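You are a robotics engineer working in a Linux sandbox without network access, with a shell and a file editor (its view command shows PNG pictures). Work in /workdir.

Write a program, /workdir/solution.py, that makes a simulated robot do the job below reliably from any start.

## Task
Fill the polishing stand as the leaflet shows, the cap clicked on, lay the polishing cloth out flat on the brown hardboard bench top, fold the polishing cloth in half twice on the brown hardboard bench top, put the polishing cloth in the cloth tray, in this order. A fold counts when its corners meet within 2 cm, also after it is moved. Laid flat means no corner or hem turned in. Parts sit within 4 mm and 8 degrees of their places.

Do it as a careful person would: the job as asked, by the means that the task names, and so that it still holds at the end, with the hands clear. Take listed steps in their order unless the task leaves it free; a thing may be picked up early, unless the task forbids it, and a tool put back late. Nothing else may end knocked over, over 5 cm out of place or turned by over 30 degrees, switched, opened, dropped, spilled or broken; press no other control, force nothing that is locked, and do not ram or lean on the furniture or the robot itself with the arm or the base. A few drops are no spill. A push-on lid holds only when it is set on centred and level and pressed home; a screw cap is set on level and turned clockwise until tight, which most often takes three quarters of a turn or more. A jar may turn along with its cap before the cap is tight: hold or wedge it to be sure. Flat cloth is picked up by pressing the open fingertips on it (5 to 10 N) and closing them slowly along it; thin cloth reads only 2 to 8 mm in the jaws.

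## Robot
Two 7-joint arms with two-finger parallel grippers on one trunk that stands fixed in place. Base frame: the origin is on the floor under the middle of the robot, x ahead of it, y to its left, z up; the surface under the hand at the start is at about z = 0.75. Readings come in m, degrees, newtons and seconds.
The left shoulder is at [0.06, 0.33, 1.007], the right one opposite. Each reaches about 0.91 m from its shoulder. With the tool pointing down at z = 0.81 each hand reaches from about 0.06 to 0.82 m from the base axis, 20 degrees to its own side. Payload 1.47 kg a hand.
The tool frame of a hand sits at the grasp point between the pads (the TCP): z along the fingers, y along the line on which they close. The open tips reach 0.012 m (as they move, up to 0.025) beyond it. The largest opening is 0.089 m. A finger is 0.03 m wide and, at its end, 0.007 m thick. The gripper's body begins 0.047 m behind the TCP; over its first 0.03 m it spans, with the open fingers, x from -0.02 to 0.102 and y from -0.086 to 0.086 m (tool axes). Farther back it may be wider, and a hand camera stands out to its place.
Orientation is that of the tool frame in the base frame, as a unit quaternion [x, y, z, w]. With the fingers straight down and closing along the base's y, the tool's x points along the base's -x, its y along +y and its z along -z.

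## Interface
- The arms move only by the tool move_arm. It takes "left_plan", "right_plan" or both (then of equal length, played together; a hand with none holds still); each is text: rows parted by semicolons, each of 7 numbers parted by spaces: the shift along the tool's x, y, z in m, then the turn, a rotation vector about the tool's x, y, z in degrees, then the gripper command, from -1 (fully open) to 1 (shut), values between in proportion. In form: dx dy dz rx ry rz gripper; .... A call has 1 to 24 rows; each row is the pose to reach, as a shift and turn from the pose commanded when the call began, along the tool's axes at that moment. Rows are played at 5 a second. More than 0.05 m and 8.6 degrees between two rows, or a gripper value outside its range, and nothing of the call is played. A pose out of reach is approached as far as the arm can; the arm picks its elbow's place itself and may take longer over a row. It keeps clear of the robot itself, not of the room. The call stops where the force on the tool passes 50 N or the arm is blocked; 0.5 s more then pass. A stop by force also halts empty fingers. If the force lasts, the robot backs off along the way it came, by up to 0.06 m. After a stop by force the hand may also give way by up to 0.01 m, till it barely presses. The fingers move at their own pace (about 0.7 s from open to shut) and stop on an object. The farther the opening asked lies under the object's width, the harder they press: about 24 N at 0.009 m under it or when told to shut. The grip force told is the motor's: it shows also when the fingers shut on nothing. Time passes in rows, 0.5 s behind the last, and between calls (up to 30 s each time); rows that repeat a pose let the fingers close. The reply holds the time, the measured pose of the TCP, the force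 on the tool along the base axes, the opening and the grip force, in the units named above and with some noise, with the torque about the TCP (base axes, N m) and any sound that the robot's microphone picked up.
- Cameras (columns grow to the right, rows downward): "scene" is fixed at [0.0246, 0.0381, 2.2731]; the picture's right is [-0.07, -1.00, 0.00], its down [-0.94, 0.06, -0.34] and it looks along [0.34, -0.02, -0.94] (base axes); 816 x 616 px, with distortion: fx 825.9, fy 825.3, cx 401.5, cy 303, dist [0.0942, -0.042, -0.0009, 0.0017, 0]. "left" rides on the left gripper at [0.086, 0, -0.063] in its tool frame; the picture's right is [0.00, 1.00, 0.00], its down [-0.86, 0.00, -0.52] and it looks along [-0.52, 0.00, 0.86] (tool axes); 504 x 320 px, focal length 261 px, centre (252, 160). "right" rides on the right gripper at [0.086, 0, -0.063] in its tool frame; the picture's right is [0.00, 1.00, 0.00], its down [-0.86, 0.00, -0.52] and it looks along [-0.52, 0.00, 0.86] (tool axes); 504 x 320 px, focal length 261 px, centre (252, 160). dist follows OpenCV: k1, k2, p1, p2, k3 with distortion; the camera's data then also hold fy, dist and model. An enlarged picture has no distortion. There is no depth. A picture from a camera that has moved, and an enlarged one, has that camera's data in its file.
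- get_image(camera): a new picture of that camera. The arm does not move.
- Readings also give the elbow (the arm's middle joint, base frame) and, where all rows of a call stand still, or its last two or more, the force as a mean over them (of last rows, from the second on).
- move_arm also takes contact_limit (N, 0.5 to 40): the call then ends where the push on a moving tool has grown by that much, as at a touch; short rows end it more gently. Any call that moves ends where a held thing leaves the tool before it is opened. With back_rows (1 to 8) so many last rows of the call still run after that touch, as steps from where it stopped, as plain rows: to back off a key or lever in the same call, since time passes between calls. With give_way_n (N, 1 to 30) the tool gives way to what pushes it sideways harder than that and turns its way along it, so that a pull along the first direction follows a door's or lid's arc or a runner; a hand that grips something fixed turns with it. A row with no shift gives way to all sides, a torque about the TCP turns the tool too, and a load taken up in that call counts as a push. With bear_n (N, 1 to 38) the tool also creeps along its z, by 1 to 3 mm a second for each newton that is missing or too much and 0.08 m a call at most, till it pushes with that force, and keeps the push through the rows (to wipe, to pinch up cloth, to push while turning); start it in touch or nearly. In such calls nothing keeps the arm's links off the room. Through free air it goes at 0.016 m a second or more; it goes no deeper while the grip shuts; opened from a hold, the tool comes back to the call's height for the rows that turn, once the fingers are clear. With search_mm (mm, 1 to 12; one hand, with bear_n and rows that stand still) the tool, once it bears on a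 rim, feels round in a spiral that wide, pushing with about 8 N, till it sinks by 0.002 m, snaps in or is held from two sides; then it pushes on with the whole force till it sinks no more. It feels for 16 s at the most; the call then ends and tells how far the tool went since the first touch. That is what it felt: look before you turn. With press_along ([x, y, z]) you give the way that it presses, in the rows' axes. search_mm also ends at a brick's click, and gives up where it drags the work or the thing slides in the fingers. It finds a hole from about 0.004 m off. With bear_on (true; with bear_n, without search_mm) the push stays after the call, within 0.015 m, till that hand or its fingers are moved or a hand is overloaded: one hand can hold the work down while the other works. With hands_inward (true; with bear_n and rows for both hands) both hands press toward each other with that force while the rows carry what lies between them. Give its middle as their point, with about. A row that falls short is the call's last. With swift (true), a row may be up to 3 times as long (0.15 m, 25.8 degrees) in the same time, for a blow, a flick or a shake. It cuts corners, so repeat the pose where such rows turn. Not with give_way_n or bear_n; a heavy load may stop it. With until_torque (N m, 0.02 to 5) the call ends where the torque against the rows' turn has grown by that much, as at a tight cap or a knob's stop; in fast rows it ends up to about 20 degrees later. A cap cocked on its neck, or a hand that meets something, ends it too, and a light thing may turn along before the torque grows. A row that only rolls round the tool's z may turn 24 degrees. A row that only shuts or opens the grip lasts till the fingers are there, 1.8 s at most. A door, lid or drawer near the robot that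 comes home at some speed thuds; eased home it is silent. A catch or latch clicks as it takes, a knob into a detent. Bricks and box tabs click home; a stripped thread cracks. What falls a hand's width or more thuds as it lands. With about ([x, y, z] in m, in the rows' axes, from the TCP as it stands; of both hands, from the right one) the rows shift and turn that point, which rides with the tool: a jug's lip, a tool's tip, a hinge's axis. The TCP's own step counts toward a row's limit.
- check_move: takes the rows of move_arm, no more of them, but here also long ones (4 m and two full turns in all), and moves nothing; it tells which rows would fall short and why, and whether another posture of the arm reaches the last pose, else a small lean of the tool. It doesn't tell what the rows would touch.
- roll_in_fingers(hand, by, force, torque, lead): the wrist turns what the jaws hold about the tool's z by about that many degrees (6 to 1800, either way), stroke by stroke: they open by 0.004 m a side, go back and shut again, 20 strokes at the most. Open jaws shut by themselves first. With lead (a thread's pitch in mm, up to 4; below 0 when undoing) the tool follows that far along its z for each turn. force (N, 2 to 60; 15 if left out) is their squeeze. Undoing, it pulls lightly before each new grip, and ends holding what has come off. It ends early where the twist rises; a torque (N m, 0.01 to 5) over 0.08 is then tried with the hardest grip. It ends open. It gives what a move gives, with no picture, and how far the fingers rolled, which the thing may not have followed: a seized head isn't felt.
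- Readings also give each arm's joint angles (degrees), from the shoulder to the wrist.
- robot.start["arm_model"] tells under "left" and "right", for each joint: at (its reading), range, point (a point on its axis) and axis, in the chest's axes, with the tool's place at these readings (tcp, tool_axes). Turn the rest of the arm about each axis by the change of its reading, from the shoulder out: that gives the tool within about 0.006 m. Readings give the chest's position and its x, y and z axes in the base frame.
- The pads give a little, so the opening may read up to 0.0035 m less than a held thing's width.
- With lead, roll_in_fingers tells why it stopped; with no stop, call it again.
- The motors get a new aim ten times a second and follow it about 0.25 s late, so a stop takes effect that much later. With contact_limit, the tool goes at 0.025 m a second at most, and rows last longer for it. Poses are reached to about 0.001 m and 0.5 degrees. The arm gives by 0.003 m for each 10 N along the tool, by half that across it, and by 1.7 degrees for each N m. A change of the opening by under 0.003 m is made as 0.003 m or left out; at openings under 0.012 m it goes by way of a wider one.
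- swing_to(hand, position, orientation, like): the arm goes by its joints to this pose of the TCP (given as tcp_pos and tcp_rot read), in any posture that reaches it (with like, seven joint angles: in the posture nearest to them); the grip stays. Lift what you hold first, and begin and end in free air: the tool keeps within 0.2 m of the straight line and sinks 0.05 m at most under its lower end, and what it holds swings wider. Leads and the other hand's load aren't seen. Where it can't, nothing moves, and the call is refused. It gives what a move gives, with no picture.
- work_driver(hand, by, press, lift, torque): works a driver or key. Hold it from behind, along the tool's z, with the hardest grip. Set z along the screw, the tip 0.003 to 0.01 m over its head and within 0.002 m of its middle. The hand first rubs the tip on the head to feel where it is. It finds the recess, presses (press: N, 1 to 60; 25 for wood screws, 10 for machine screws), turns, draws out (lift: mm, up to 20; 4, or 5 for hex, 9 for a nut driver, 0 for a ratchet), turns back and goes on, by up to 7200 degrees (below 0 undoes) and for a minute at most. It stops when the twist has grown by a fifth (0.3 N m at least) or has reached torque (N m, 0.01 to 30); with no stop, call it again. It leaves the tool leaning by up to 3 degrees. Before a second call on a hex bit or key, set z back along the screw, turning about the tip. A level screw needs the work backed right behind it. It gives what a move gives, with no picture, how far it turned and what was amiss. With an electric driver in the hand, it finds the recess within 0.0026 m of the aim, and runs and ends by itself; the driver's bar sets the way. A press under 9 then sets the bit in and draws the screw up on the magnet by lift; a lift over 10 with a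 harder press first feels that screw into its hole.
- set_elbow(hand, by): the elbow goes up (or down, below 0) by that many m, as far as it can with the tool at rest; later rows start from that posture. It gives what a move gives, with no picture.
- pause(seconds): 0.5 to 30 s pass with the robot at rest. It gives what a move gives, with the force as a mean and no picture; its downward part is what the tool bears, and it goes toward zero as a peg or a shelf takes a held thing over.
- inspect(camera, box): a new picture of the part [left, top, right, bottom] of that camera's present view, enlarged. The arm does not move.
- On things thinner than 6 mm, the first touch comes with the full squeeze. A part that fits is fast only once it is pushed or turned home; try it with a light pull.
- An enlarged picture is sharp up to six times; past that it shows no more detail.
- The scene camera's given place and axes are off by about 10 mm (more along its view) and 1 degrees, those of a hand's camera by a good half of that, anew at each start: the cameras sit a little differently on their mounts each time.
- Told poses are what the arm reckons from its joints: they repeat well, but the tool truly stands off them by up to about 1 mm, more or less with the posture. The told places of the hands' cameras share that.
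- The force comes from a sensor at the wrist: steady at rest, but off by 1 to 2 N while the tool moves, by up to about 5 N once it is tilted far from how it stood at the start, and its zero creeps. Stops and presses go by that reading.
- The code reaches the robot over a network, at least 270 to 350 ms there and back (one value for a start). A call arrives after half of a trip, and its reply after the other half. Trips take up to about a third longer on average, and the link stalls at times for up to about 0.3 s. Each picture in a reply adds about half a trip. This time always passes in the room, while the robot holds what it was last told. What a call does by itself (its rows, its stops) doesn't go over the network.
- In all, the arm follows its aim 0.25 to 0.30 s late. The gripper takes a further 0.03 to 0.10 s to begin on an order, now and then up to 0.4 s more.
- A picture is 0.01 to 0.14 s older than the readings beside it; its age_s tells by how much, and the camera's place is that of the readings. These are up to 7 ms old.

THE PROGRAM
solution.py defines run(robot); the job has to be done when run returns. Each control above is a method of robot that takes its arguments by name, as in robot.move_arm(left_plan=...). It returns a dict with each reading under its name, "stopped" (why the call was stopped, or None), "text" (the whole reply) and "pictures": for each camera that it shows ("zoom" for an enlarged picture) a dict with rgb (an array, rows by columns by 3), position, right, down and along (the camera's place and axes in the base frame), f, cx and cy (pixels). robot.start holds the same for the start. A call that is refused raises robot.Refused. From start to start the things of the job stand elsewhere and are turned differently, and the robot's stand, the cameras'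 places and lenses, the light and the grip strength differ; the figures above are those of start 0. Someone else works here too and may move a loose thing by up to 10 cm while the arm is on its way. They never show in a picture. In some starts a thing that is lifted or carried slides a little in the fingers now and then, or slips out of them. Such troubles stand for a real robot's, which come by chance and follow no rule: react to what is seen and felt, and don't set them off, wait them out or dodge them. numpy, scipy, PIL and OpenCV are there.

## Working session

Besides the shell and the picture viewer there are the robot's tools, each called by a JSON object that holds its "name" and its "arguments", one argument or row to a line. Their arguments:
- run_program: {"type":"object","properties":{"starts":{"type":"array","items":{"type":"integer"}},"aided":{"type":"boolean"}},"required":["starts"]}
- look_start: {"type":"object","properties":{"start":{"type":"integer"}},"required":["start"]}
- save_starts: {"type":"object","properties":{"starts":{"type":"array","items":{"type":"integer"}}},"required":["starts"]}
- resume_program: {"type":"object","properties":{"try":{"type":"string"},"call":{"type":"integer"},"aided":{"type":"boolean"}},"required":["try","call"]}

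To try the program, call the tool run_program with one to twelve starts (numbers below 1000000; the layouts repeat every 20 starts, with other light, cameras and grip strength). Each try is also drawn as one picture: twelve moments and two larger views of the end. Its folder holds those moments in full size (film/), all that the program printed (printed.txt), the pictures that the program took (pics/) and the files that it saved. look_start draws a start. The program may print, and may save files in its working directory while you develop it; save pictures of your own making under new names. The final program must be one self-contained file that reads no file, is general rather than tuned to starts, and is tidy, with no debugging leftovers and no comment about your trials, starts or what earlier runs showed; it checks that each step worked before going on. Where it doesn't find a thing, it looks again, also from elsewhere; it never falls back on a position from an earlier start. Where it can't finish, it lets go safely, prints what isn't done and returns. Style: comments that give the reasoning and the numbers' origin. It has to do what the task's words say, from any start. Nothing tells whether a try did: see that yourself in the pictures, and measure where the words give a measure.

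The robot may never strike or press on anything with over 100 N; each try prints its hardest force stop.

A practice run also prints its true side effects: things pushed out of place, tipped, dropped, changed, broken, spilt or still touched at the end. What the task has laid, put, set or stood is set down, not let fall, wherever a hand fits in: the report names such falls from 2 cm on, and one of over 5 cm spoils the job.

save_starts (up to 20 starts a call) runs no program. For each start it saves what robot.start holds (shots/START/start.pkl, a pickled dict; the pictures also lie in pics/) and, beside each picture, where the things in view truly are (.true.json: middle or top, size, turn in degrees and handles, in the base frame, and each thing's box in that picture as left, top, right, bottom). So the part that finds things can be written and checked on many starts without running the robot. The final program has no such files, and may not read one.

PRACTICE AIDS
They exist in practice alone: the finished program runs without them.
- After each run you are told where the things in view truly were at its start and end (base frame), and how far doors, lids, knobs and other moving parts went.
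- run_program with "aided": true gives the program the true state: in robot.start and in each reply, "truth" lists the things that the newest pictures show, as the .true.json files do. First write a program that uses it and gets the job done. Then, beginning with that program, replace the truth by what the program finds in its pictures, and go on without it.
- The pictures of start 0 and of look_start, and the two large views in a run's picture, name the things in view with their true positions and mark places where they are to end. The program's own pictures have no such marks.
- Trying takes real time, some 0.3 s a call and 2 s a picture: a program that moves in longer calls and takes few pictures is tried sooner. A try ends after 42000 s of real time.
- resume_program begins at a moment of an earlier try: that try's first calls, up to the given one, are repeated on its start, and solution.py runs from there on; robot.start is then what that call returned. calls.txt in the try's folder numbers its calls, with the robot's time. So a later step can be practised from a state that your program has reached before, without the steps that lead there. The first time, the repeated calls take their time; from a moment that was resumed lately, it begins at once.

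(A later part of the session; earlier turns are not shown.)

```bash
cd /workdir && wc -l src/*.py && cat src/00*.py src/10_motion.py
```

```text
  399 src/10_motion.py
  294 src/20_camera.py
  236 src/30_shapes.py
   63 src/35_bench.py
  358 src/40_kit.py
  112 src/50_outline.py
  146 src/60_hands.py
 1608 total
import copy
import itertools
import math
import re
from functools import cached_property

import cv2
import numpy as np
from scipy import ndimage, optimize, spatial
from scipy.spatial.transform import Rotation

# ----------------------------------------------------------------------------
# Motion
# ----------------------------------------------------------------------------

OPEN = 0.089            # largest opening of a gripper, m
ROW_STEP = 0.048        # just under the 0.05 m that a row may travel
ROW_TURN = 8.3          # just under the 8.6 degrees that a row may turn
MAX_ROWS = 24
CAMERA_LEAN = 31.1      # a hand camera looks this many degrees off the fingers
STRAIGHT = 40           # with the elbow bent by fewer degrees the arm is as good as straight
UP = np.array([0.0, 0.0, 1.0])


class Trouble(Exception):
    """A step did not work; the message says which."""


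def tip_reach(opening):
    """How far the fingertips stand beyond the TCP.

    The fingers ride on 0.055 m links, which gives the 0.012 m (open) to
    0.025 m that the robot's description states.
    """
    return math.sqrt(0.055 ** 2 - (opening / 2 - 0.009) ** 2) - 0.030


def finger_boxes(opening):
    """The fingers as boxes (low, high) in the tool frame, measured from a side view.

    A finger is 0.007 m thick over its last 0.011 m and 0.012 m up to 0.04 m
    from its tip; above that its links flare outward.
    """
    tip, half, boxes = tip_reach(opening), opening / 2, []
    for low, high, inner, outer in ((0.0, 0.011, 0.0, 0.007), (0.011, 0.040, 0.0, 0.012),
                                    (0.040, 0.047, -0.004, 0.021), (0.047, 0.054, -0.008, 0.033),
                                    (0.054, 0.075, -0.008, 0.048)):
        for side in (-1, 1):
            y = sorted((side * (half + inner), side * (half + outer)))
            boxes.append(([-0.016, y[0], tip - high], [0.016, y[1], tip - low]))
    return boxes


def hand_boxes(opening):
    """Fingers, palm with camera, and wrist as boxes; the sizes are the robot description's."""
    return finger_boxes(opening) + [([-0.02, -0.05, -0.077], [0.102, 0.05, -0.047]),
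                                    ([-0.04, -0.086, -0.25], [0.105, 0.086, -0.077])]


def clearance(boxes, p, R, points):
    """The least distance from boxes that ride with the tool to points in the room."""
    local = (points - p) @ R
    local = local[np.abs(local[:, :2]).max(axis=1) < 0.14]
    if not len(local):
        return 0.03
    return min(np.linalg.norm(np.maximum(np.maximum(low - local, local - high), 0), axis=1).min()
               for low, high in boxes)


def lowest(boxes, p, R):
    """The height of the lowest corner of boxes that ride with the tool."""
    return p[2] + min(np.minimum(R[2] * low, R[2] * high).sum() for low, high in boxes)


def box_corners(low, high):
    return np.array(list(itertools.product(*zip(low, high))), float)


def wrap(angle, period=360.0):
    """The equivalent of an angle in degrees that lies nearest to zero."""
    return (angle + period / 2) % period - period / 2


def heading(v):
    return math.degrees(math.atan2(v[1], v[0]))


def direction(angle):
    return np.array([math.cos(math.radians(angle)), math.sin(math.radians(angle))])


def left_of(v):
    return np.array([-v[1], v[0]])


def at(xy, z):
    return np.array([xy[0], xy[1], z], float)


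def unit(v):
    return np.asarray(v, float) / max(np.linalg.norm(v), 1e-12)


def turn(axis, degrees):
    return Rotation.from_rotvec(unit(axis) * math.radians(degrees)).as_matrix()


def tool(yaw, pitch=0.0, roll=0.0):
    """Tool axes with the fingers down and the camera on the side `yaw`.

    A positive pitch swings the fingertips toward the camera's side, so that
    the camera looks straight down at CAMERA_LEAN; roll swings them along y.
    """
    c, s = direction(yaw)
    down = np.array([[c, s, 0.0], [s, -c, 0.0], [0.0, 0.0, -1.0]])
    return down @ turn([0, 1, 0], pitch) @ turn([1, 0, 0], roll)


def frame(p, R=None):
    T = np.eye(4)
    T[:3, 3] = p
    if R is not None:
        T[:3, :3] = R
    return T


def moved(T, points):
    return np.asarray(points, float) @ T[:3, :3].T + T[:3, 3]


def rotvec(matrix):
    return np.degrees(Rotation.from_matrix(matrix).as_rotvec())


class Arm:
    """What is known of one arm: its last readings and its kinematics."""

    def __init__(self, name, model, chest):
        self.name = name
        self.model = model
        self.chest = chest
        self.shoulder = (chest + model["point"][0])[:2]
        self.limits = np.array(model["range"])
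        self.grip = OPEN                   # the opening last asked for
        self.mount = np.zeros(6)           # correction of the camera's told pose
        self.bench = None                  # the bench's colour in this camera

    def read(self, reply):
        key = self.name + "_"
        if key + "tcp_pos" not in reply:
            return
        self.p = np.array(reply[key + "tcp_pos"], float)
        self.R = Rotation.from_quat(reply[key + "tcp_rot"]).as_matrix()
        self.force = np.array(reply[key + "wrist_force"], float)
        self.width = float(reply[key + "width"])
        self.joints = np.array(reply[key + "joint angles"], float)

    @property
    def pose(self):
        return frame(self.p, self.R)

    @property
    def tip(self):
        return self.p + tip_reach(self.width) * self.R[:, 2]

    def near(self, p, R):
        return np.linalg.norm(p - self.p) < ROW_STEP and np.linalg.norm(rotvec(self.R.T @ R)) < ROW_TURN

    def azimuth(self, xy):
        return heading(np.asarray(xy)[:2] - self.shoulder)

    def twist(self, p, R):
        """How far the camera's side is turned from the outward direction; the last joint ends near 180."""
        return wrap(heading(R[:, 0]) - self.azimuth(p))

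    def reaches(self, p, R):
        return abs(self.twist(p, R)) < 150 and self.posture(p, R) is not None

    def leaning(self, tip, R, opening=0.0, most=60):
        """The pose that brings the fingertips to `tip`, leaning from R no more than reach calls for."""
        axis = at(direction(self.azimuth(tip) - 90), 0)
        sense = 1 if np.linalg.norm(tip[:2] - self.shoulder) > 0.4 else -1
        for lean in range(0, most + 1, 3):
            axes = turn(axis, sense * lean) @ R
            p = tip - tip_reach(opening) * axes[:, 2]
            q = self.posture(p, axes)
            if q is not None and q[3] > STRAIGHT:
                break
        return p, axes

    def spheres(self, p, R, opening):
        """Middles and radii of spheres that cover the arm and hand at a pose; None if it is out of reach."""
        q = self.posture(p, R)
        if q is None:
            return None
        _, _, points, axes = self.forward(q)
        shoulder, elbow, wrist = points[1], points[3], points[4]
        forearm = wrist + axes[4] * ((elbow - wrist) @ axes[4])
        hand = moved(frame(p, R), [[0, 0, -0.25], [0, 0, -0.07], [0.05, 0, -0.09], [0.086, 0, -0.07],
                                   [0, opening / 2 + 0.02, -0.045], [0, -opening / 2 - 0.02, -0.045],
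                                   [0, opening / 2, 0], [0, -opening / 2, 0]])
        links = ((shoulder, elbow, 0.07), (forearm, wrist, 0.055), (wrist, hand[0], 0.055), (hand[0], hand[1], 0.047),
                 (hand[2], hand[3], 0.033), (hand[4], hand[5], 0.028), (hand[6], hand[7], 0.019))
        return np.concatenate([np.c_[np.linspace(a, b, 8), np.full(8, radius)] for a, b, radius in links])

    def route(self, p, R, spacing=0.09, least=1):
        """Poses on the way to a goal that neither wind up the wrist nor graze the shoulder."""
        twists = self.twist(self.p, self.R), self.twist(p, R)
        leans = [turn(UP, -heading(axes[:, 0])) @ axes for axes in (self.R, R)]
        lean = Rotation.from_matrix(leans[0].T @ leans[1]).as_rotvec()
        # Six degrees of turn count like 0.01 m of way.
        turning = abs(twists[1] - twists[0]) + np.degrees(np.linalg.norm(lean))
        count = max(least, math.ceil(max(np.linalg.norm(p - self.p), turning / 600) / spacing))
        nearest = min(0.24, *(np.linalg.norm(end[:2] - self.shoulder) for end in (self.p, p)))
        poses = []
        for s in np.arange(1, count + 1) / count:
            place = self.p + s * (p - self.p)
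            out = place[:2] - self.shoulder
            place[:2] = self.shoulder + unit(out) * max(np.linalg.norm(out), nearest)
            yaw = self.azimuth(place) + twists[0] + s * (twists[1] - twists[0])
            poses.append((place, turn(UP, yaw) @ leans[0] @ Rotation.from_rotvec(s * lean).as_matrix()))
        return poses

    def forward(self, joints):
        """Tool place and axes, and each joint's point and axis, at these angles."""
        R, t, points, axes = np.eye(3), np.zeros(3), [], []
        for q, q0, point, axis in zip(joints, self.model["at"], self.model["point"], self.model["axis"]):
            points.append(R @ point + t + self.chest)
            axes.append(R @ unit(axis))
            step = turn(axis, q - q0)
            t = t + R @ (point - step @ point)
            R = R @ step
        return (R @ self.model["tcp"] + t + self.chest, R @ np.array(self.model["tool_axes"]).T,
                np.array(points), np.array(axes))

    def posture(self, p, R):
        """Joint angles for a pose with the elbow above the arm's plane, or None."""
        sense = np.sign(self.model["axis"][0][2])
        azimuth = self.azimuth(p)
        q = np.array([sense * azimuth, 5.0, 0.0, 100.0, 0.0, 75.0,
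                      sense * wrap(azimuth - heading(R[:, 0] + 1e-3 * R[:, 2]))])
        free = [0, 1, 3, 4, 5, 6]
        for _ in range(60):
            place, axes_now, points, axes = self.forward(q)
            error = np.r_[p - place, 0.3 * np.radians(rotvec(R @ axes_now.T))]
            if np.linalg.norm(error) < 1e-3:
                inside = np.all((q > self.limits[:, 0] + 3) & (q < self.limits[:, 1] - 3))
                return q if inside else None
            J = np.vstack([np.cross(axes, place - points).T, 0.3 * axes.T])[:, free]
            step = np.degrees(np.linalg.solve(J.T @ J + 1e-4 * np.eye(6), J.T @ error))
            q[free] += step / max(1.0, np.abs(step).max() / 20)
        return None


class Rig:
    """The robot, with moves given as poses in the base frame."""

    def __init__(self, robot):
        self.robot = robot
        start = robot.start
        chest = np.array(start["chest position"], float)
        self.left = Arm("left", start["arm_model"]["left"], chest)
        self.right = Arm("right", start["arm_model"]["right"], chest)
        self.arms = (self.left, self.right)
        self.note(start)

    def note(self, reply):
        self.reply = reply
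        for arm in self.arms:
            arm.read(reply)
        return reply

    def other(self, arm):
        return self.right if arm is self.left else self.left

    def play(self, plans, onward=False, **options):
        """Play {arm: [(place, axes, opening), ...]} row by row; returns why it stopped, if it did.

        Cloth that settles in the fingers makes the robot stop as if it had
        lost its load; with `onward` the remaining rows are played after that.
        """
        count = max(len(rows) for rows in plans.values())
        plans = {arm: rows + rows[-1:] * (count - len(rows)) for arm, rows in plans.items()}
        first, halts = 0, 0
        while first < count:
            texts, last = {}, min(first + MAX_ROWS, count)
            for arm, rows in plans.items():
                texts[arm.name + "_plan"] = "; ".join(
                    " ".join("%.5f" % x for x in (*arm.R.T @ (p - arm.p), *rotvec(arm.R.T @ R), 1 - 2 * opening / OPEN))
                    for p, R, opening in rows[first:last])
            try:
                stop = self.note(self.robot.move_arm(**texts, **options))["stopped"]
            except self.robot.Refused as refusal:
                return "refused: %s" % refusal
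            row = re.search(r"row (\d+)", stop or "")
            reached = min(first + int(row.group(1)), last) if row else last
            for arm, rows in plans.items():
                arm.grip = rows[reached - 1][2]
            if stop:
                halts += 1
                if not (onward and "left the tool" in stop and halts < 6):
                    return stop
                # The arms lag behind the rows: take up the last one that is a single step away.
                first = next((k for k in range(reached - 1, first, -1)
                              if all(arm.near(*rows[k][:2]) for arm, rows in plans.items())), first)
            elif "bear_n" not in options and any(np.linalg.norm(rows[last - 1][0] - arm.p) > 0.012
                                                 for arm, rows in plans.items()):
                log("   SHORT", re.sub(r"(left|right)_[^|]*\|", "", self.reply["text"].replace("\n", " | "))[:400])  #D
                return "fell short"
            else:
                first = last
        return None

    def follow(self, paths, step=0.04, **options):
        """Move along {arm: [(place, axes, opening), ...]}, the arms in step.

        An entry of None keeps what went before. `step` is the length of a
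        row, so five times it is the speed.
        """
        last = {arm: (arm.p, arm.R, arm.grip) for arm in paths}
        plans = {arm: [] for arm in paths}
        for k in range(max(len(path) for path in paths.values())):
            goal, rows = {}, 1
            for arm, path in paths.items():
                point = path[k] if k < len(path) else (None, None, None)
                goal[arm] = [old if new is None else new for old, new in zip(last[arm], point)]
                rows = max(rows, math.ceil(np.linalg.norm(goal[arm][0] - last[arm][0]) / min(step, ROW_STEP)),
                           math.ceil(np.linalg.norm(rotvec(last[arm][1].T @ goal[arm][1])) / (ROW_TURN - 1)))
            for arm in paths:
                (p0, R0, w0), (p1, R1, w1) = last[arm], goal[arm]
                swing = Rotation.from_matrix(R0.T @ R1).as_rotvec()
                for s in np.arange(1, rows + 1) / rows:
                    plans[arm].append((p0 + s * (p1 - p0), R0 @ Rotation.from_rotvec(s * swing).as_matrix(),
                                       w0 + s * (w1 - w0)))
                last[arm] = goal[arm]
        return self.play(plans, **options)

    def go(self, arm, p=None, R=None, width=None, step=0.04, **options):
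        return self.follow({arm: [(p, R, width)]}, step, **options)

    def travel(self, goals, height=0.0, step=0.04):
        """Rise to `height` if lower, cross over and come down to {arm: (place, axes, opening)}.

        Returns what went amiss, if anything.
        """
        count = max(len(arm.route(p, R)) for arm, (p, R, _) in goals.items())
        paths = {}
        for arm, (p, R, width) in goals.items():
            top = max(height, min(arm.p[2], p[2]))
            paths[arm] = ([(at(arm.p, max(arm.p[2], top)), None, None)]
                          + [(at(place, max(place[2], top)), axes, width) for place, axes in arm.route(p, R, least=count)]
                          + [(p, None, None)])
        stop = self.follow(paths, step)
        # Where an arm lags or has been loaded, a second, short move takes up the rest.
        if not stop and any(np.linalg.norm(arm.p - goal[0]) > 0.002 for arm, goal in goals.items()):
            stop = self.follow({arm: [goal] for arm, goal in goals.items()}, step)
        return stop

    def set_grip(self, arm, width, rows=1, **options):
        widths = np.linspace(arm.grip, width, rows + 1)[1:]
        return self.play({arm: [(arm.p, arm.R, w) for w in widths]}, **options)

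    def swing(self, arm, p, R):
        """Go by the joints into the plain elbow-up posture; False if the robot refuses."""
        like = arm.posture(p, R)
        if like is None:
            return False
        try:
            self.note(self.robot.swing_to(hand=arm.name, position=[float(x) for x in p],
                                          orientation=[float(x) for x in Rotation.from_matrix(R).as_quat()],
                                          like=[float(x) for x in like]))
        except self.robot.Refused:
            return False
        return True

    def unwind(self, arm):
        """Rows let the elbow wander; once it is far round, swing back to the plain posture up high."""
        if abs(arm.joints[2]) > 75 or abs(arm.joints[4]) > 120:
            xy = arm.shoulder + [0.36, 0.0]
            self.go(arm, at(arm.p, 1.08))
            self.go(arm, at(xy, 1.08))
            self.swing(arm, at(xy, 1.09), tool(0))

    def views_from(self, arm, poses, height):
        views = []
        for p, R in poses:
            self.travel({arm: (p, R, OPEN)}, height, ROW_STEP)
            views.append(self.look(arm))
        return views

    def pause(self, seconds=0.5):
        self.note(self.robot.pause(seconds=seconds))

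    def look(self, arm):
        picture = self.robot.get_image(camera=arm.name)["pictures"][arm.name]
        view = View(picture, arm.mount, arm.width, arm.bench)
        if arm.bench is None:
            arm.bench = view.bench
        return viewcat: 'src/00*.py': No such file or directory
```

```bash
cd /workdir && cat src/20_camera.py src/35_bench.py
```

```text
# ----------------------------------------------------------------------------
# Pictures
# ----------------------------------------------------------------------------


# The hand camera in the tool frame, from the robot's description: its place,
# and its right, down and along axes as columns.
CAMERA_PLACE = np.array([0.0865, 0.0, -0.0633])
CAMERA_AXES = np.array([[0.0, -0.856, -0.517], [1.0, 0.0, 0.0], [0.0, -0.517, 0.856]])


class View:
    """A hand camera's picture.

    `mount` corrects the camera's told pose: a shift in m and a rotation
    vector in radians, both along the camera's own axes. `bench` is the
    bench's colour as this camera showed it before, if known.
    """

    def __init__(self, picture, mount=np.zeros(6), opening=OPEN, bench=None):
        self.rgb = np.ascontiguousarray(picture["rgb"], np.uint8)
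        self.f, self.centre = float(picture["f"]), np.array([picture["cx"], picture["cy"]], float)
        self.told_place = np.array(picture["position"], float)
        axes = np.array([picture["right"], picture["down"], picture["along"]], float).T
        self.told_axes = Rotation.from_matrix(axes).as_matrix()
        R = Rotation.from_matrix(self.told_axes @ CAMERA_AXES.T).as_matrix()
        self.tool = frame(self.told_place - R @ CAMERA_PLACE, R)
        self.opening, self.masks = opening, {}
        self.bench = bench_colour(self.rgb, bench)
        self.correct(mount)

    @cached_property
    def tone(self):
        """Log ratios of red and of blue to green, and log green, each less the bench's.

        Measured against the bench they hardly change with exposure or colour cast.
        """
        rgb = cv2.GaussianBlur(self.rgb.astype(np.float32), (0, 0), 0.7)
        r, g, b = cv2.split(np.log((rgb + 6) / (self.bench + 6)))
        return np.dstack([r - g, b - g, g])

    def mask(self, colour):
        if colour not in self.masks:
            self.masks[colour] = self.classify(colour)
        return self.masks[colour]

    def classify(self, colour):
        """1.0 where the picture has this colour; the bounds lie between the things' measured tones."""
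        r, b, g = cv2.split(self.tone)
        yellowness = -(r + b)
        # In full sun red and green clip, and yellow shows only as a lack of blue.
        lit = self.rgb[..., :2].min(axis=2).astype(np.float32)
        pale = (lit > 240) * np.clip((lit - self.rgb[..., 2] - 12) / 30, 0, 1)
        rules = {
            "bench": lambda: (np.hypot(r - 0.03, b + 0.02) < 0.14) & (yellowness < 0.1) & (g > -0.9) & (g < 0.3),
            "brown": lambda: (r > 0.11 - 0.1 * np.minimum(g, 0)) & (b > -0.11 - 0.85 * r),
            "white": lambda: (r < -0.12) & (b > 0.02) & (b < 0.36) & (yellowness < 0.2) & (g > -0.3),
            "green": lambda: (r < -0.52) & (b < 0.08),
            "blue": lambda: (r < -0.5) & (b > 0.22) & (yellowness > 0.03),
            "navy": lambda: (b > 0.33) & (yellowness < 0.03),
            "yellow": lambda: np.maximum((yellowness > 0.33) & (r > np.interp(g, [-0.3, 0], [-0.3, -0.42])), pale),
            "wood": lambda: (yellowness > 0.1) & (yellowness < 0.36) & (b < 0.07),
            "grey": lambda: (r < -0.15) & (b > 0.12) & (np.abs(yellowness) < 0.15) & (g < 0.25),
        }
        return rules[colour]().astype(np.float32)

    @cached_property
    def clear(self):
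        """1.0 where the hand's own fingers do not hide the scene."""
        clear = np.ones(self.rgb.shape[:2], np.float32)
        for low, high in finger_boxes(self.opening):
            self.fill(clear, moved(self.tool, box_corners(low, high)), 0.0)
        return cv2.erode(clear, np.ones((5, 5), np.uint8))

    def without(self, things):
        """A copy in which all that these things cover counts as unseen."""
        view = copy.copy(self)
        view.clear = self.clear.copy()
        for thing in things:
            if np.all((moved(thing.T, thing.shape.points) - self.place) @ self.axes[:, 2] > 0.01):
                view.clear *= 1 - cv2.dilate(thing.shape.silhouette(self, thing.T), np.ones((3, 3), np.uint8))
        return view

    def fill(self, image, points, value):
        """Paint the convex outline of points in space."""
        pixels = np.clip(self.project(points), -5000, 5000)
        cv2.fillConvexPoly(image, cv2.convexHull(np.round(pixels * 8).astype(np.int32)), value, shift=3)
        return image

    def correct(self, mount):
        self.place = self.told_place + self.told_axes @ mount[:3]
        self.axes = self.told_axes @ Rotation.from_rotvec(mount[3:6]).as_matrix()

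    def project(self, points):
        """Pixel indices of points; the told centre counts from the first pixel's corner."""
        local = (np.asarray(points, float) - self.place) @ self.axes
        return self.f * local[..., :2] / np.maximum(local[..., 2:], 1e-4) + self.centre - 0.5

    def rays(self, pixels):
        flat = (np.asarray(pixels, float) + 0.5 - self.centre) / self.f
        return np.concatenate([flat, np.ones_like(flat[..., :1])], -1) @ self.axes.T

    def on_plane(self, pixels, z):
        rays = self.rays(pixels)
        return self.place + rays * ((z - self.place[2]) / np.minimum(rays[..., 2:], -1e-3))

    def sees(self, points, margin=2):
        """Which points are in the picture and not behind a finger."""
        uv = self.project(points)
        rows, columns = self.rgb.shape[:2]
        inside = ((uv[..., 0] >= margin) & (uv[..., 0] <= columns - 1 - margin)
                  & (uv[..., 1] >= margin) & (uv[..., 1] <= rows - 1 - margin))
        u, v = np.moveaxis(np.where(inside[..., None], uv, 0).round().astype(int), -1, 0)
        return inside & (self.clear[v, u] > 0)

    def sample(self, image, points):
        """Values of `image` where a 2-D array of points appears."""
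        uv = self.project(points).astype(np.float32)
        return cv2.remap(image, uv[..., 0], uv[..., 1], cv2.INTER_LINEAR, borderMode=cv2.BORDER_CONSTANT)


class Chart:
    """A raster on a level plane: rows run along the base's x, columns along y."""

    def __init__(self, low, high, cell):
        self.low, self.cell = np.array(low, float), cell
        self.shape = tuple(np.ceil((np.array(high) - self.low) / cell).astype(int) + 1)

    def points(self, z):
        i, j = np.indices(self.shape)
        return np.stack([self.low[0] + i * self.cell, self.low[1] + j * self.cell, np.full(self.shape, z)], -1)

    def place(self, pixels):
        """Base x, y of OpenCV's (column, row) pairs."""
        return self.low + np.asarray(pixels, float)[..., ::-1] * self.cell

    def pixel(self, xy):
        return ((np.asarray(xy, float)[..., :2] - self.low) / self.cell)[..., ::-1]

    def lookup(self, image, xy):
        index = self.pixel(xy)[..., ::-1]
        return ndimage.map_coordinates(image, np.moveaxis(index, -1, 0), order=1, mode="nearest")


def camera_pose(place, yaw, pitch=CAMERA_LEAN):
    """The tool pose that puts the hand's camera at `place`."""
    R = tool(yaw, pitch)
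    return np.asarray(place, float) - R @ CAMERA_PLACE, R


def aimed_pose(target, yaw, pitch, distance):
    """The tool pose from which the hand's camera looks straight at `target`."""
    return camera_pose(target - distance * tool(yaw, pitch) @ CAMERA_AXES[:, 2], yaw, pitch)


def bench_colour(image, known=None):
    """The bench's colour in a picture: the commonest reddish brown, or the one like `known`."""
    rgb = image[::4, ::4].reshape(-1, 3).astype(np.float32) + 1
    red, blue = np.log(rgb[:, 0] / rgb[:, 1]), np.log(rgb[:, 2] / rgb[:, 1])
    brown = (red > 0.15) & (red < 0.6) & (blue > -0.5) & (blue < 0.0) & (rgb[:, 1] > 45)
    if known is not None:
        # The wood and the cloth are yellower than the bench at any exposure.
        brown &= np.abs(red + blue - math.log(known[0] * known[2] / known[1] ** 2)) < 0.07
    if brown.sum() < 100:
        return np.array([175.0, 125.0, 100.0], np.float32) if known is None else known
    for _ in range(3):
        near = np.hypot(red - np.median(red[brown]), blue - np.median(blue[brown])) < 0.12
        brown = brown & near if (brown & near).any() else brown
    return np.median(rgb[brown], axis=0)


def bench_grain(view, chart, z):
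    """The bench's mottling laid out on the chart, and where it is to be trusted."""
    tone = view.tone
    plain = cv2.erode(view.mask("bench"), np.ones((5, 5), np.uint8))
    points = chart.points(z)
    weight = (view.sample(plain, points) > 0.99).astype(np.float32)
    grey = view.sample(np.ascontiguousarray(tone[..., 2] + 0.3 * (tone[..., 0] + tone[..., 1])), points)

    def smooth(sigma):
        return (cv2.GaussianBlur(grey * weight, (0, 0), sigma)
                / np.maximum(cv2.GaussianBlur(weight, (0, 0), sigma), 1e-3))

    # Shadows move with the arm. Their edges are far stronger than the grain.
    grain = smooth(1.0) - smooth(4.0)
    strong = np.abs(grain) > 5 * np.median(np.abs(grain[weight > 0])) + 0.01 if weight.any() else weight > 0
    weight *= 1 - cv2.dilate(strong.astype(np.uint8), np.ones((7, 7), np.uint8))
    return grain * weight, weight


def grain_matches(views, z, reach):
    """Pixels of pairs of views that show the same spot of the bench."""
    middle = np.mean([v.on_plane(v.centre, z)[:2] for v in views], axis=0)
    chart = Chart(middle - 0.3, middle + 0.3, 0.0015)
    grains = [bench_grain(v, chart, z) for v in views]
    half, matches = 18, []
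    grid = range(half + reach, min(chart.shape) - half - reach, 26)
    for a in range(len(views)):
        for b in range(a + 1, len(views)):
            spots = []
            for i in grid:
                for j in grid:
                    patch = np.s_[i - half:i + half + 1, j - half:j + half + 1]
                    if min(grains[a][1][patch].mean(), grains[b][1][patch].mean()) < 0.8:
                        continue
                    around = grains[b][0][i - half - reach:i + half + reach + 1, j - half - reach:j + half + reach + 1]
                    score = cv2.matchTemplate(around, grains[a][0][patch], cv2.TM_CCOEFF_NORMED)
                    _, best, _, (x, y) = cv2.minMaxLoc(score)
                    if best > 0.5 and 0 < x < 2 * reach and 0 < y < 2 * reach:
                        spots.append([[j, i], [j + x - reach + peak_shift(*score[y, x - 1:x + 2]),
                                               i + y - reach + peak_shift(*score[y - 1:y + 2, x])]])
            if spots:
                xy = chart.place(spots)
                points = np.dstack([xy, np.full(xy.shape[:2], z)])
                matches.append((a, b, views[a].project(points[:, 0]), views[b].project(points[:, 1])))
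    return matches


def peak_shift(before, best, after):
    """Where a parabola through three samples peaks, from the middle one."""
    return 0.5 * (before - after) / min(before - 2 * best + after, -1e-9)


def fit_mount(views, z):
    """The camera's error of mounting and the bench's height, from views turned every way.

    With the right figures, all views put a spot of the bench at one place.
    Returns them with the number of matches that agree within a millimetre.
    """
    x, agreed = np.zeros(7), 0
    # What the robot's description allows for: shift, turn, and the bench's height.
    expected = np.r_[[0.005] * 3, [0.01] * 3, 0.01]

    def misfit(x, matches):
        for v in views:
            v.correct(x)
        return np.concatenate([(views[a].on_plane(p, z + x[6]) - views[b].on_plane(q, z + x[6]))[:, :2]
                               for a, b, p, q in matches])

    for reach, scale in ((14, 0.002), (4, 0.0006)):
        matches = grain_matches(views, z + x[6], reach)
        if not matches:
            break
        x = optimize.least_squares(lambda x: np.r_[misfit(x, matches).ravel() / scale, x / expected],
                                   x, loss="cauchy", x_scale=expected).x
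        agreed = int((np.linalg.norm(misfit(x, matches), axis=1) < 0.001).sum())
    return x[:6], z + x[6], agreed


def polyline(corners, spacing, closed=True):
    """Points along straight edges, clear of the corners, and their directions."""
    corners = np.asarray(corners, float)
    points, tangents = [], []
    for a, b in zip(corners, np.roll(corners, -1, axis=0) if closed else corners[1:]):
        count = max(1, round(np.linalg.norm(b - a) / spacing))
        points.append(a + np.outer((np.arange(count) + 0.5) / count, b - a))
        tangents.append(np.tile(unit(b - a), (count, 1)))
    return np.concatenate(points), np.concatenate(tangents)


def circle(xy, radius, z, count=24):
    angle = np.arange(count) * 2 * np.pi / count
    return np.c_[xy[0] + radius * np.cos(angle), xy[1] + radius * np.sin(angle), np.full(count, z)]


def rectangle(xy, half_x, half_y, z):
    return np.array([[xy[0] + a * half_x, xy[1] + b * half_y, z] for a, b in ((-1, -1), (1, -1), (1, 1), (-1, 1))])


def join(edges):
    return tuple(np.concatenate(column) for column in zip(*edges))


def find_edges(view, points, tangents, reach):
    """The strongest step of colour within `reach` m across each point of a model's edge.

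    Returns where it lies, the direction across it, and its strength.
    """
    pixels = view.project(points)
    along = view.project(points + 1e-4 * tangents) - pixels
    across = along[:, ::-1] * [1, -1] / np.maximum(np.linalg.norm(along, axis=1, keepdims=True), 1e-9)
    span = max(2.0, reach * view.f / np.median((points - view.place) @ view.axes[:, 2]))
    steps = np.arange(-math.ceil(2 * span) - 3, math.ceil(2 * span) + 4) / 2
    uv = (pixels[:, None] + steps[None, :, None] * across[:, None]).astype(np.float32)
    image = cv2.GaussianBlur(view.rgb.astype(np.float32), (0, 0), 0.7)
    profile = cv2.remap(image, uv[..., 0], uv[..., 1], cv2.INTER_LINEAR, borderMode=cv2.BORDER_REPLICATE)
    slope, steps = np.linalg.norm(profile[:, 4:] - profile[:, :-4], axis=2), steps[2:-2]
    peak = (slope[:, 1:-1] >= slope[:, :-2]) & (slope[:, 1:-1] > slope[:, 2:])
    merit = peak * np.sqrt(slope[:, 1:-1]) * np.exp(-0.5 * (steps[1:-1] / span) ** 2)
    row, k = np.arange(len(points)), merit.argmax(axis=1) + 1
    before, best, after = slope[row, k - 1], slope[row, k], slope[row, k + 1]
    offset = steps[k] + 0.25 * (before - after) / np.minimum(before - 2 * best + after, -1e-6)
    strength = np.where(peak[row, k - 1], best, 0.0)
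    return pixels + np.where(strength > 0, offset, 0.0)[:, None] * across, across, strength
# ----------------------------------------------------------------------------
# The bench
# ----------------------------------------------------------------------------

BENCH_HEIGHT = 0.75     # "about", says the description; calibration refines it
LEAFLET_HEIGHT = 0.27


def largest_patch(mask):
    count, labels, stats, _ = cv2.connectedComponentsWithStats(mask)
    return (labels == 1 + stats[1:, cv2.CC_STAT_AREA].argmax()).astype(np.uint8) if count > 1 else mask


def opened(mask, cells):
    return cv2.morphologyEx(mask.astype(np.uint8), cv2.MORPH_OPEN, np.ones((cells, cells), np.uint8))


class Bench:
    """The bench top's height and outline, and the leaflet that stands on it."""

    def __init__(self):
        self.z = BENCH_HEIGHT
        self.chart = Chart([0.12, -0.7], [1.0, 0.95], 0.002)
        self.seen = np.zeros(self.chart.shape, np.uint8)
        self.top, self.inland = self.seen, None
        self.behind = np.zeros_like(self.seen)
        self.leaflet = np.zeros((0, 3))

    def add(self, views):
        """Widen the known top by what these views show of it; the top is convex."""
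        self.seen = self.seen | largest_patch(opened(votes(views, "bench", self.chart, self.z) > 0.6, 9))
        if not self.seen.any():
            raise Trouble("the bench was not found")
        self.top = cv2.fillConvexPoly(np.zeros_like(self.seen), cv2.convexHull(cv2.findNonZero(self.seen)), 1)
        self.inland = cv2.distanceTransform(np.pad(self.top, 1), cv2.DIST_L2, 5)[1:-1, 1:-1] * self.chart.cell

    def margin(self, xy):
        """How far the outermost of these places is from the bench's edge."""
        return self.chart.lookup(self.inland, np.reshape(xy, (-1, 2))).min()

    @property
    def clear(self):
        """The part of the top on which things may lie: all but the leaflet's place."""
        return self.top * (1 - self.behind)

    def find_leaflet(self, views, stand):
        """All views agree on the leaflet's white only along its foot, whence it leans back 1 in 2."""
        beyond = self.chart.points(0)[..., 0] > stand.T[0, 3] + 0.06
        white = largest_patch(opened((votes(views, "white", self.chart, self.z) > 0.6) * self.top * beyond, 5))
        # Failing that, all behind the stand is kept out of.
        foot = stand.T[:2, 3] + np.array([[0.08, -0.3], [0.08, 0.26]])
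        if white.any():
            hull = self.chart.place(cv2.approxPolyDP(cv2.convexHull(cv2.findNonZero(white)), 3, True)[:, 0])
            edges = [np.array(sorted(edge, key=lambda xy: xy[1])) for edge in zip(hull, np.roll(hull, 1, axis=0))]
            edges = [edge for edge in edges if 0.35 < edge[1, 1] - edge[0, 1] < 0.46]
            foot = min(edges, key=lambda edge: edge[:, 0].sum(), default=foot)
        along = unit(foot[1] - foot[0])
        ends, back = foot + np.outer([-0.015, 0.015], along), -left_of(along)
        log("leaflet", foot.ravel())  #D
        self.leaflet = np.array([at(xy + back * height / 2, self.z + height) for xy in np.linspace(*ends, 45)
                                 for height in np.arange(0, LEAFLET_HEIGHT, 0.01)])
        area = self.chart.pixel(np.r_[ends - 0.004 * back, ends[::-1] + back]).round().astype(np.int32)
        self.behind = cv2.fillConvexPoly(np.zeros_like(self.seen), area, 1)
```

```bash
cd /workdir && cat src/50_outline.py src/60_hands.py
```

```text
# ----------------------------------------------------------------------------
# The cloth as the cameras see it
# ----------------------------------------------------------------------------

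SIDE = 0.312            # of the square cloth's outline when it lies flat, m
THICKNESS = 0.002


class Corner:
    """A pointed place of the outline.

    `before` and `after` are the directions of the two edges away from it, going
    anticlockwise; `flaw` tells how unlike a true corner of the cloth it is, and
    `way` how far round the outline it lies.
    """

    def __init__(self, xy, before, after, flaw, way):
        self.xy, self.before, self.after, self.flaw, self.way = xy, before, after, flaw, way
        self.inward = unit(before + after)


class Outline:
    """The cloth's footprint: what all views agree to be yellow at the bench's level."""

    def __init__(self, views, chart, z):
        self.chart, self.views = chart, views
        points = chart.points(z + THICKNESS)
        seen = sum(view.sample(view.clear, points) for view in views)
        other = sum(view.sample((1 - view.mask("yellow")) * view.clear, points) for view in views)
        yellow = ((seen > 0.9) & (other < 0.5 * np.maximum(1, seen - 1))).astype(np.uint8)
        yellow = cv2.morphologyEx(yellow, cv2.MORPH_CLOSE, np.ones((3, 3), np.uint8))
        contours, _ = cv2.findContours(yellow, cv2.RETR_EXTERNAL, cv2.CHAIN_APPROX_NONE)
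        contour = max(contours, key=cv2.contourArea, default=np.zeros((1, 1, 2), np.int32))
        self.area = cv2.contourArea(contour) * chart.cell ** 2
        self.mask = cv2.drawContours(np.zeros_like(yellow), [contour], -1, 1, -1)
        self.points = chart.place(contour[:, 0])
        if cv2.contourArea(self.points.astype(np.float32), True) < 0:
            self.points = self.points[::-1]
        self.length = cv2.arcLength(contour, True) * chart.cell
        self.middle = chart.low + np.array(ndimage.center_of_mass(self.mask)) * chart.cell
        self.whole = bool(np.all(seen[cv2.dilate(self.mask, np.ones((5, 5), np.uint8)) > 0] > 0.9))

    @cached_property
    def corners(self):
        """The places where two straight edges meet at about a right angle, anticlockwise."""
        way = np.r_[0, np.cumsum(np.linalg.norm(np.diff(self.points, axis=0), axis=1))]
        points = np.array([np.interp(np.arange(0, way[-1], 0.002), way, axis) for axis in self.points.T]).T
        found = []
        for k in range(len(points)):
            sides = [points[(k + sense * np.arange(3, 19)) % len(points)] for sense in (-1, 1)]
            lines = [np.linalg.svd(side - side.mean(axis=0))[2][0] for side in sides]
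            before, after = [line * np.sign(line @ (side[-1] - side[0])) for line, side in zip(lines, sides)]
            angle, xy, flaw = wrap(heading(before) - heading(after)), points[k], 99.0
            if 20 < angle < 140:
                s = np.linalg.solve(np.c_[before, -after], sides[1].mean(axis=0) - sides[0].mean(axis=0))[0]
                point = sides[0].mean(axis=0) + s * before
                bent = sum(np.std((side - point) @ left_of(line)) for side, line in zip(sides, lines))
                blunt = np.linalg.norm(point - xy)
                xy, flaw = point if blunt < 0.005 else xy, abs(angle - 88) / 25 + bent / 0.002 + blunt / 0.004
            found.append(Corner(xy, before, after, flaw, 0.002 * k))
        least = ndimage.minimum_filter1d([corner.flaw for corner in found], 21, mode="wrap")
        return [corner for corner, best in zip(found, least) if corner.flaw == best < 99]

    @cached_property
    def quad(self):
        """The four corners that span the largest area, anticlockwise."""
        hull = cv2.approxPolyDP(cv2.convexHull((1000 * self.points).astype(np.float32)), 1.5, True)[:, 0] / 1000
        fours = hull[list(itertools.combinations(range(len(hull)), 4))] if len(hull) > 3 else self.box[None]
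        a, b = fours[:, 2] - fours[:, 0], fours[:, 3] - fours[:, 1]
        areas = a[:, 0] * b[:, 1] - a[:, 1] * b[:, 0]
        best = np.abs(areas).argmax()
        quad = fours[best][::1 if areas[best] > 0 else -1].astype(float)
        # The picture blunts a corner; where its edges meet is truer.
        return np.array([next((corner.xy for corner in self.corners if np.linalg.norm(corner.xy - xy) < 0.006), xy)
                         for xy in quad])

    @property
    def sides(self):
        return np.linalg.norm(self.quad - np.roll(self.quad, -1, axis=0), axis=1)

    @property
    def diagonals(self):
        return np.linalg.norm(self.quad[:2] - self.quad[2:], axis=1)

    @property
    def waviness(self):
        """How far the outline strays from the straight lines between its four corners."""
        quad = (1000 * self.quad).astype(np.float32)
        return max(abs(cv2.pointPolygonTest(quad, (float(x), float(y)), True)) for x, y in 1000 * self.points[::3]) / 1000

    @cached_property
    def box(self):
        """The corners of the least rectangle round the outline."""
        return cv2.boxPoints(cv2.minAreaRect((1000 * self.points).astype(np.float32))).astype(float) / 1000

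    def axes(self, near):
        """Middle of that rectangle, its axis nearest to a direction, and its size along and across that."""
        u, v = sorted((self.box[1] - self.box[0], self.box[2] - self.box[1]), key=lambda e: -abs(unit(e) @ near))
        return self.box.mean(axis=0), unit(u) * np.sign(u @ near), np.linalg.norm(u), np.linalg.norm(v)

    def extent(self, origin, toward):
        """How far the cloth reaches from a point on it, measured over a finger's width."""
        offsets = self.points - origin
        return (offsets[np.abs(offsets @ left_of(toward)) < 0.015] @ toward).max(initial=0.0)

    def differs(self, view, xy, z):
        """The shares of the cloth and of the bare bench round a place that a new view shows otherwise."""
        offsets = np.stack(np.mgrid[-0.06:0.061:0.003, -0.06:0.061:0.003], -1)
        points = np.dstack([xy + offsets, np.full(offsets.shape[:2], z + THICKNESS)])
        was, now = self.chart.lookup(self.mask, points[..., :2]) > 0.5, view.sample(view.mask("yellow"), points) > 0.5
        seen = view.sees(points)
        return (seen & was & ~now).sum() / max(seen.sum(), 1), (seen & ~was & now).sum() / max(seen.sum(), 1)
# ----------------------------------------------------------------------------
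# Two hands on the cloth
# ----------------------------------------------------------------------------

PRESS = 7.0             # N on the open fingertips for a pinch: the middle of what the task advises
ONE_LAYER = 0.0012      # a pinch of one layer reads 2 to 3 mm, an empty one 0
CROSSING = 0.14         # fingertips over the bench on the way: above the capped bottle
POISED = 0.075          # and before they go down: above a heap of cloth


class Stance:
    """Both hands' places as figures that can be blended without the hands crossing.

    middle: between the fingertips; height: theirs over the bench; angle: the turn of the
    line from right to left, 0 when they are side by side; half: half their distance;
    yaws and pitches: of the left and the right tool, the yaws not wrapped.
    """

    def __init__(self, middle, height, angle, half, yaws, pitches=(0.0, 0.0)):
        self.middle, self.height, self.angle, self.half = np.array(middle, float), height, angle, half
        self.yaws, self.pitches = np.array(yaws, float), np.array(pitches, float)

    @classmethod
    def on(cls, left, right, yaws, pitches=(0.0, 0.0)):
        return cls((left + right) / 2, 0.0, wrap(heading(left - right) - 90), np.linalg.norm(left - right) / 2,
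                   yaws, pitches)

    def but(self, **changes):
        return Stance(**{**vars(self), **changes})

    def toward(self, other, share):
        return Stance(**{name: value + share * (vars(other)[name] - value) for name, value in vars(self).items()})

    @property
    def spots(self):
        return [self.middle + side * self.half * direction(self.angle + 90) for side in (1, -1)]


def blended(stances, count=4):
    return [a.toward(b, (k + 1) / count) for a, b in zip(stances, stances[1:]) for k in range(count)]


class Hands:
    """The moves that all work on the cloth is made of."""

    def __init__(self, rig, bench):
        self.rig, self.bench, self.z = rig, bench, bench.z
        self.arms = rig.arms
        self.obstacles = np.zeros((0, 3))

    def poses(self, stance, opening=0.0):
        return {arm: arm.leaning(at(xy, self.z + stance.height), tool(yaw, pitch), opening)
                for arm, xy, yaw, pitch in zip(self.arms, stance.spots, stance.yaws, stance.pitches)}

    def room(self, p, R, opening):
        return clearance(hand_boxes(opening), p, R, self.obstacles)

    def pitch_for(self, arm, xy, yaw, opening, start=0.0):
        """The least pitch with which a hand can press both fingertips on a spot, or None.

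        Only pitch keeps the two tips level, so no other lean will do for a pinch.
        """
        across = direction(yaw + 90) * (opening / 2 + 0.007)
        if abs(yaw - arm.azimuth(xy)) > 150 or self.bench.margin([xy + across, xy - across]) < 0.008:
            return None
        for pitch in start + np.array([0, 6, -6, 12, -12, 18, -18]):
            R = tool(yaw, pitch)
            p = at(xy, self.z) - tip_reach(opening) * R[:, 2]
            if min(self.room(p, R, opening), self.room(p + 0.03 * UP, R, opening)) > 0.006:
                q = arm.posture(p, R)
                if q is not None and q[3] > STRAIGHT:
                    return pitch
        return None

    def allows(self, stances, opening=0.0):
        """Whether the hands can take these stances, clear of each other and of all that stands about."""
        if any(abs(yaw - arm.azimuth(xy)) > 152 for stance in stances
               for arm, xy, yaw in zip(self.arms, stance.spots, stance.yaws)):
            return False
        for stance in stances:
            poses = self.poses(stance, opening)
            left, right = [arm.spheres(p, R, opening) for arm, (p, R) in poses.items()]
            if left is None or right is None or any(self.room(p, R, opening) < 0.004 for p, R in poses.values()):
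                return False
            if (spatial.distance.cdist(left[:, :3], right[:, :3]) - left[:, 3:] - right[:, 3]).min() < 0.012:
                return False
        return True

    def approach(self, grip):
        """The way from side by side to just over a grip; the hands turn before they close in."""
        wide = grip.but(height=CROSSING, half=max(grip.half, 0.13))
        return blended([Stance(grip.middle, 0.25, 0.0, 0.15, (0, 0)), wide], 3) + [
            grip.but(height=CROSSING - 0.02), grip.but(height=POISED)]

    def glide(self, stances, step=0.03, opening=None):
        ways = [self.poses(stance, opening or 0.0) for stance in stances]
        return self.rig.follow({arm: [(*poses[arm], opening) for poses in ways] for arm in self.arms}, step, onward=True)

    def shift(self, moves, step=0.015, **options):
        """Move {arm: [(shift, opening), ...]} from where the hands are, without turning."""
        return self.rig.follow({arm: [(arm.p + shift, None, opening) for shift, opening in way]
                                for arm, way in moves.items()}, step, onward=True, **options)

    def land(self, spots, force):
        """Bring the fingertips down on {arm: xy} and let them bear; False if they meet something hard first."""
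        moves = {}
        for arm, xy in spots.items():
            # A pitched fingertip touches with its edge.
            moves[arm] = [(at(xy, self.z + 0.012 + 0.015 * abs(arm.R[2, 0])) - arm.tip, None)]
        stop = self.shift(moves, 0.01)
        if stop or any(np.linalg.norm(arm.force) > 12 for arm in spots):
            return False
        self.rig.play({arm: [(arm.p, arm.R, arm.grip)] * 6 for arm in spots}, onward=True, bear_n=force)
        return True

    def pinch(self, spots, force=PRESS):
        """Press the open fingertips on {arm: xy} and close them slowly; returns the hands that hold cloth."""
        if not self.land(spots, force):
            return []
        log("   landed", *["%s h %.1f F %.0f" % (a.name[0], 1000 * (a.tip[2] - self.z), a.force[2]) for a in spots])  #D
        self.rig.play({arm: [(arm.p, arm.R, opening) for opening in np.linspace(arm.grip, 0, 7)[1:]] for arm in spots},
                      onward=True, bear_n=force)
        log("   pinch", *["%s w %.1f" % (a.name[0], a.width * 1000) for a in spots])  #D
        return [arm for arm in spots if arm.width > ONE_LAYER]

    def withdraw(self, arms, opening=None):
        """Open, if asked to, and draw the fingers out upward."""
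        if opening is not None:
            self.shift({arm: [(0.003 * UP, (arm.grip + opening) / 2)] + [(0.004 * UP, opening)] * 2 for arm in arms})
        self.shift({arm: [(-0.03 * arm.R[:, 2], None), (0.05 * UP - 0.03 * arm.R[:, 2], None)] for arm in arms}, 0.02)

    def stretch(self, most):
        """Draw the hands apart until the cloth between them is taut; returns half their distance."""
        left, right = self.arms
        apart = unit(at(left.p - right.p, 0))
        for _ in range(4):
            gap, pull = np.linalg.norm(left.tip - right.tip), (right.force - left.force) @ apart / 2
            # The wrists' force readings are good to about a newton.
            if gap > most - 0.002 or pull > 1.25:
                break
            self.shift({left: [(apart * (most - gap) / 2, None)], right: [(apart * (gap - most) / 2, None)]},
                       0.005, contact_limit=1.5)
        gap, pull = np.linalg.norm(left.tip - right.tip), (right.force - left.force) @ apart / 2
        log("   taut at %.0f pull %.1f w %.1f %.1f" % (1000 * gap, pull, 1000 * left.width, 1000 * right.width))  #D
        # Each newton of pull has stretched cloth and arms by about a millimetre.
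        return (gap - 0.001 * max(pull, 0)) / 2
```

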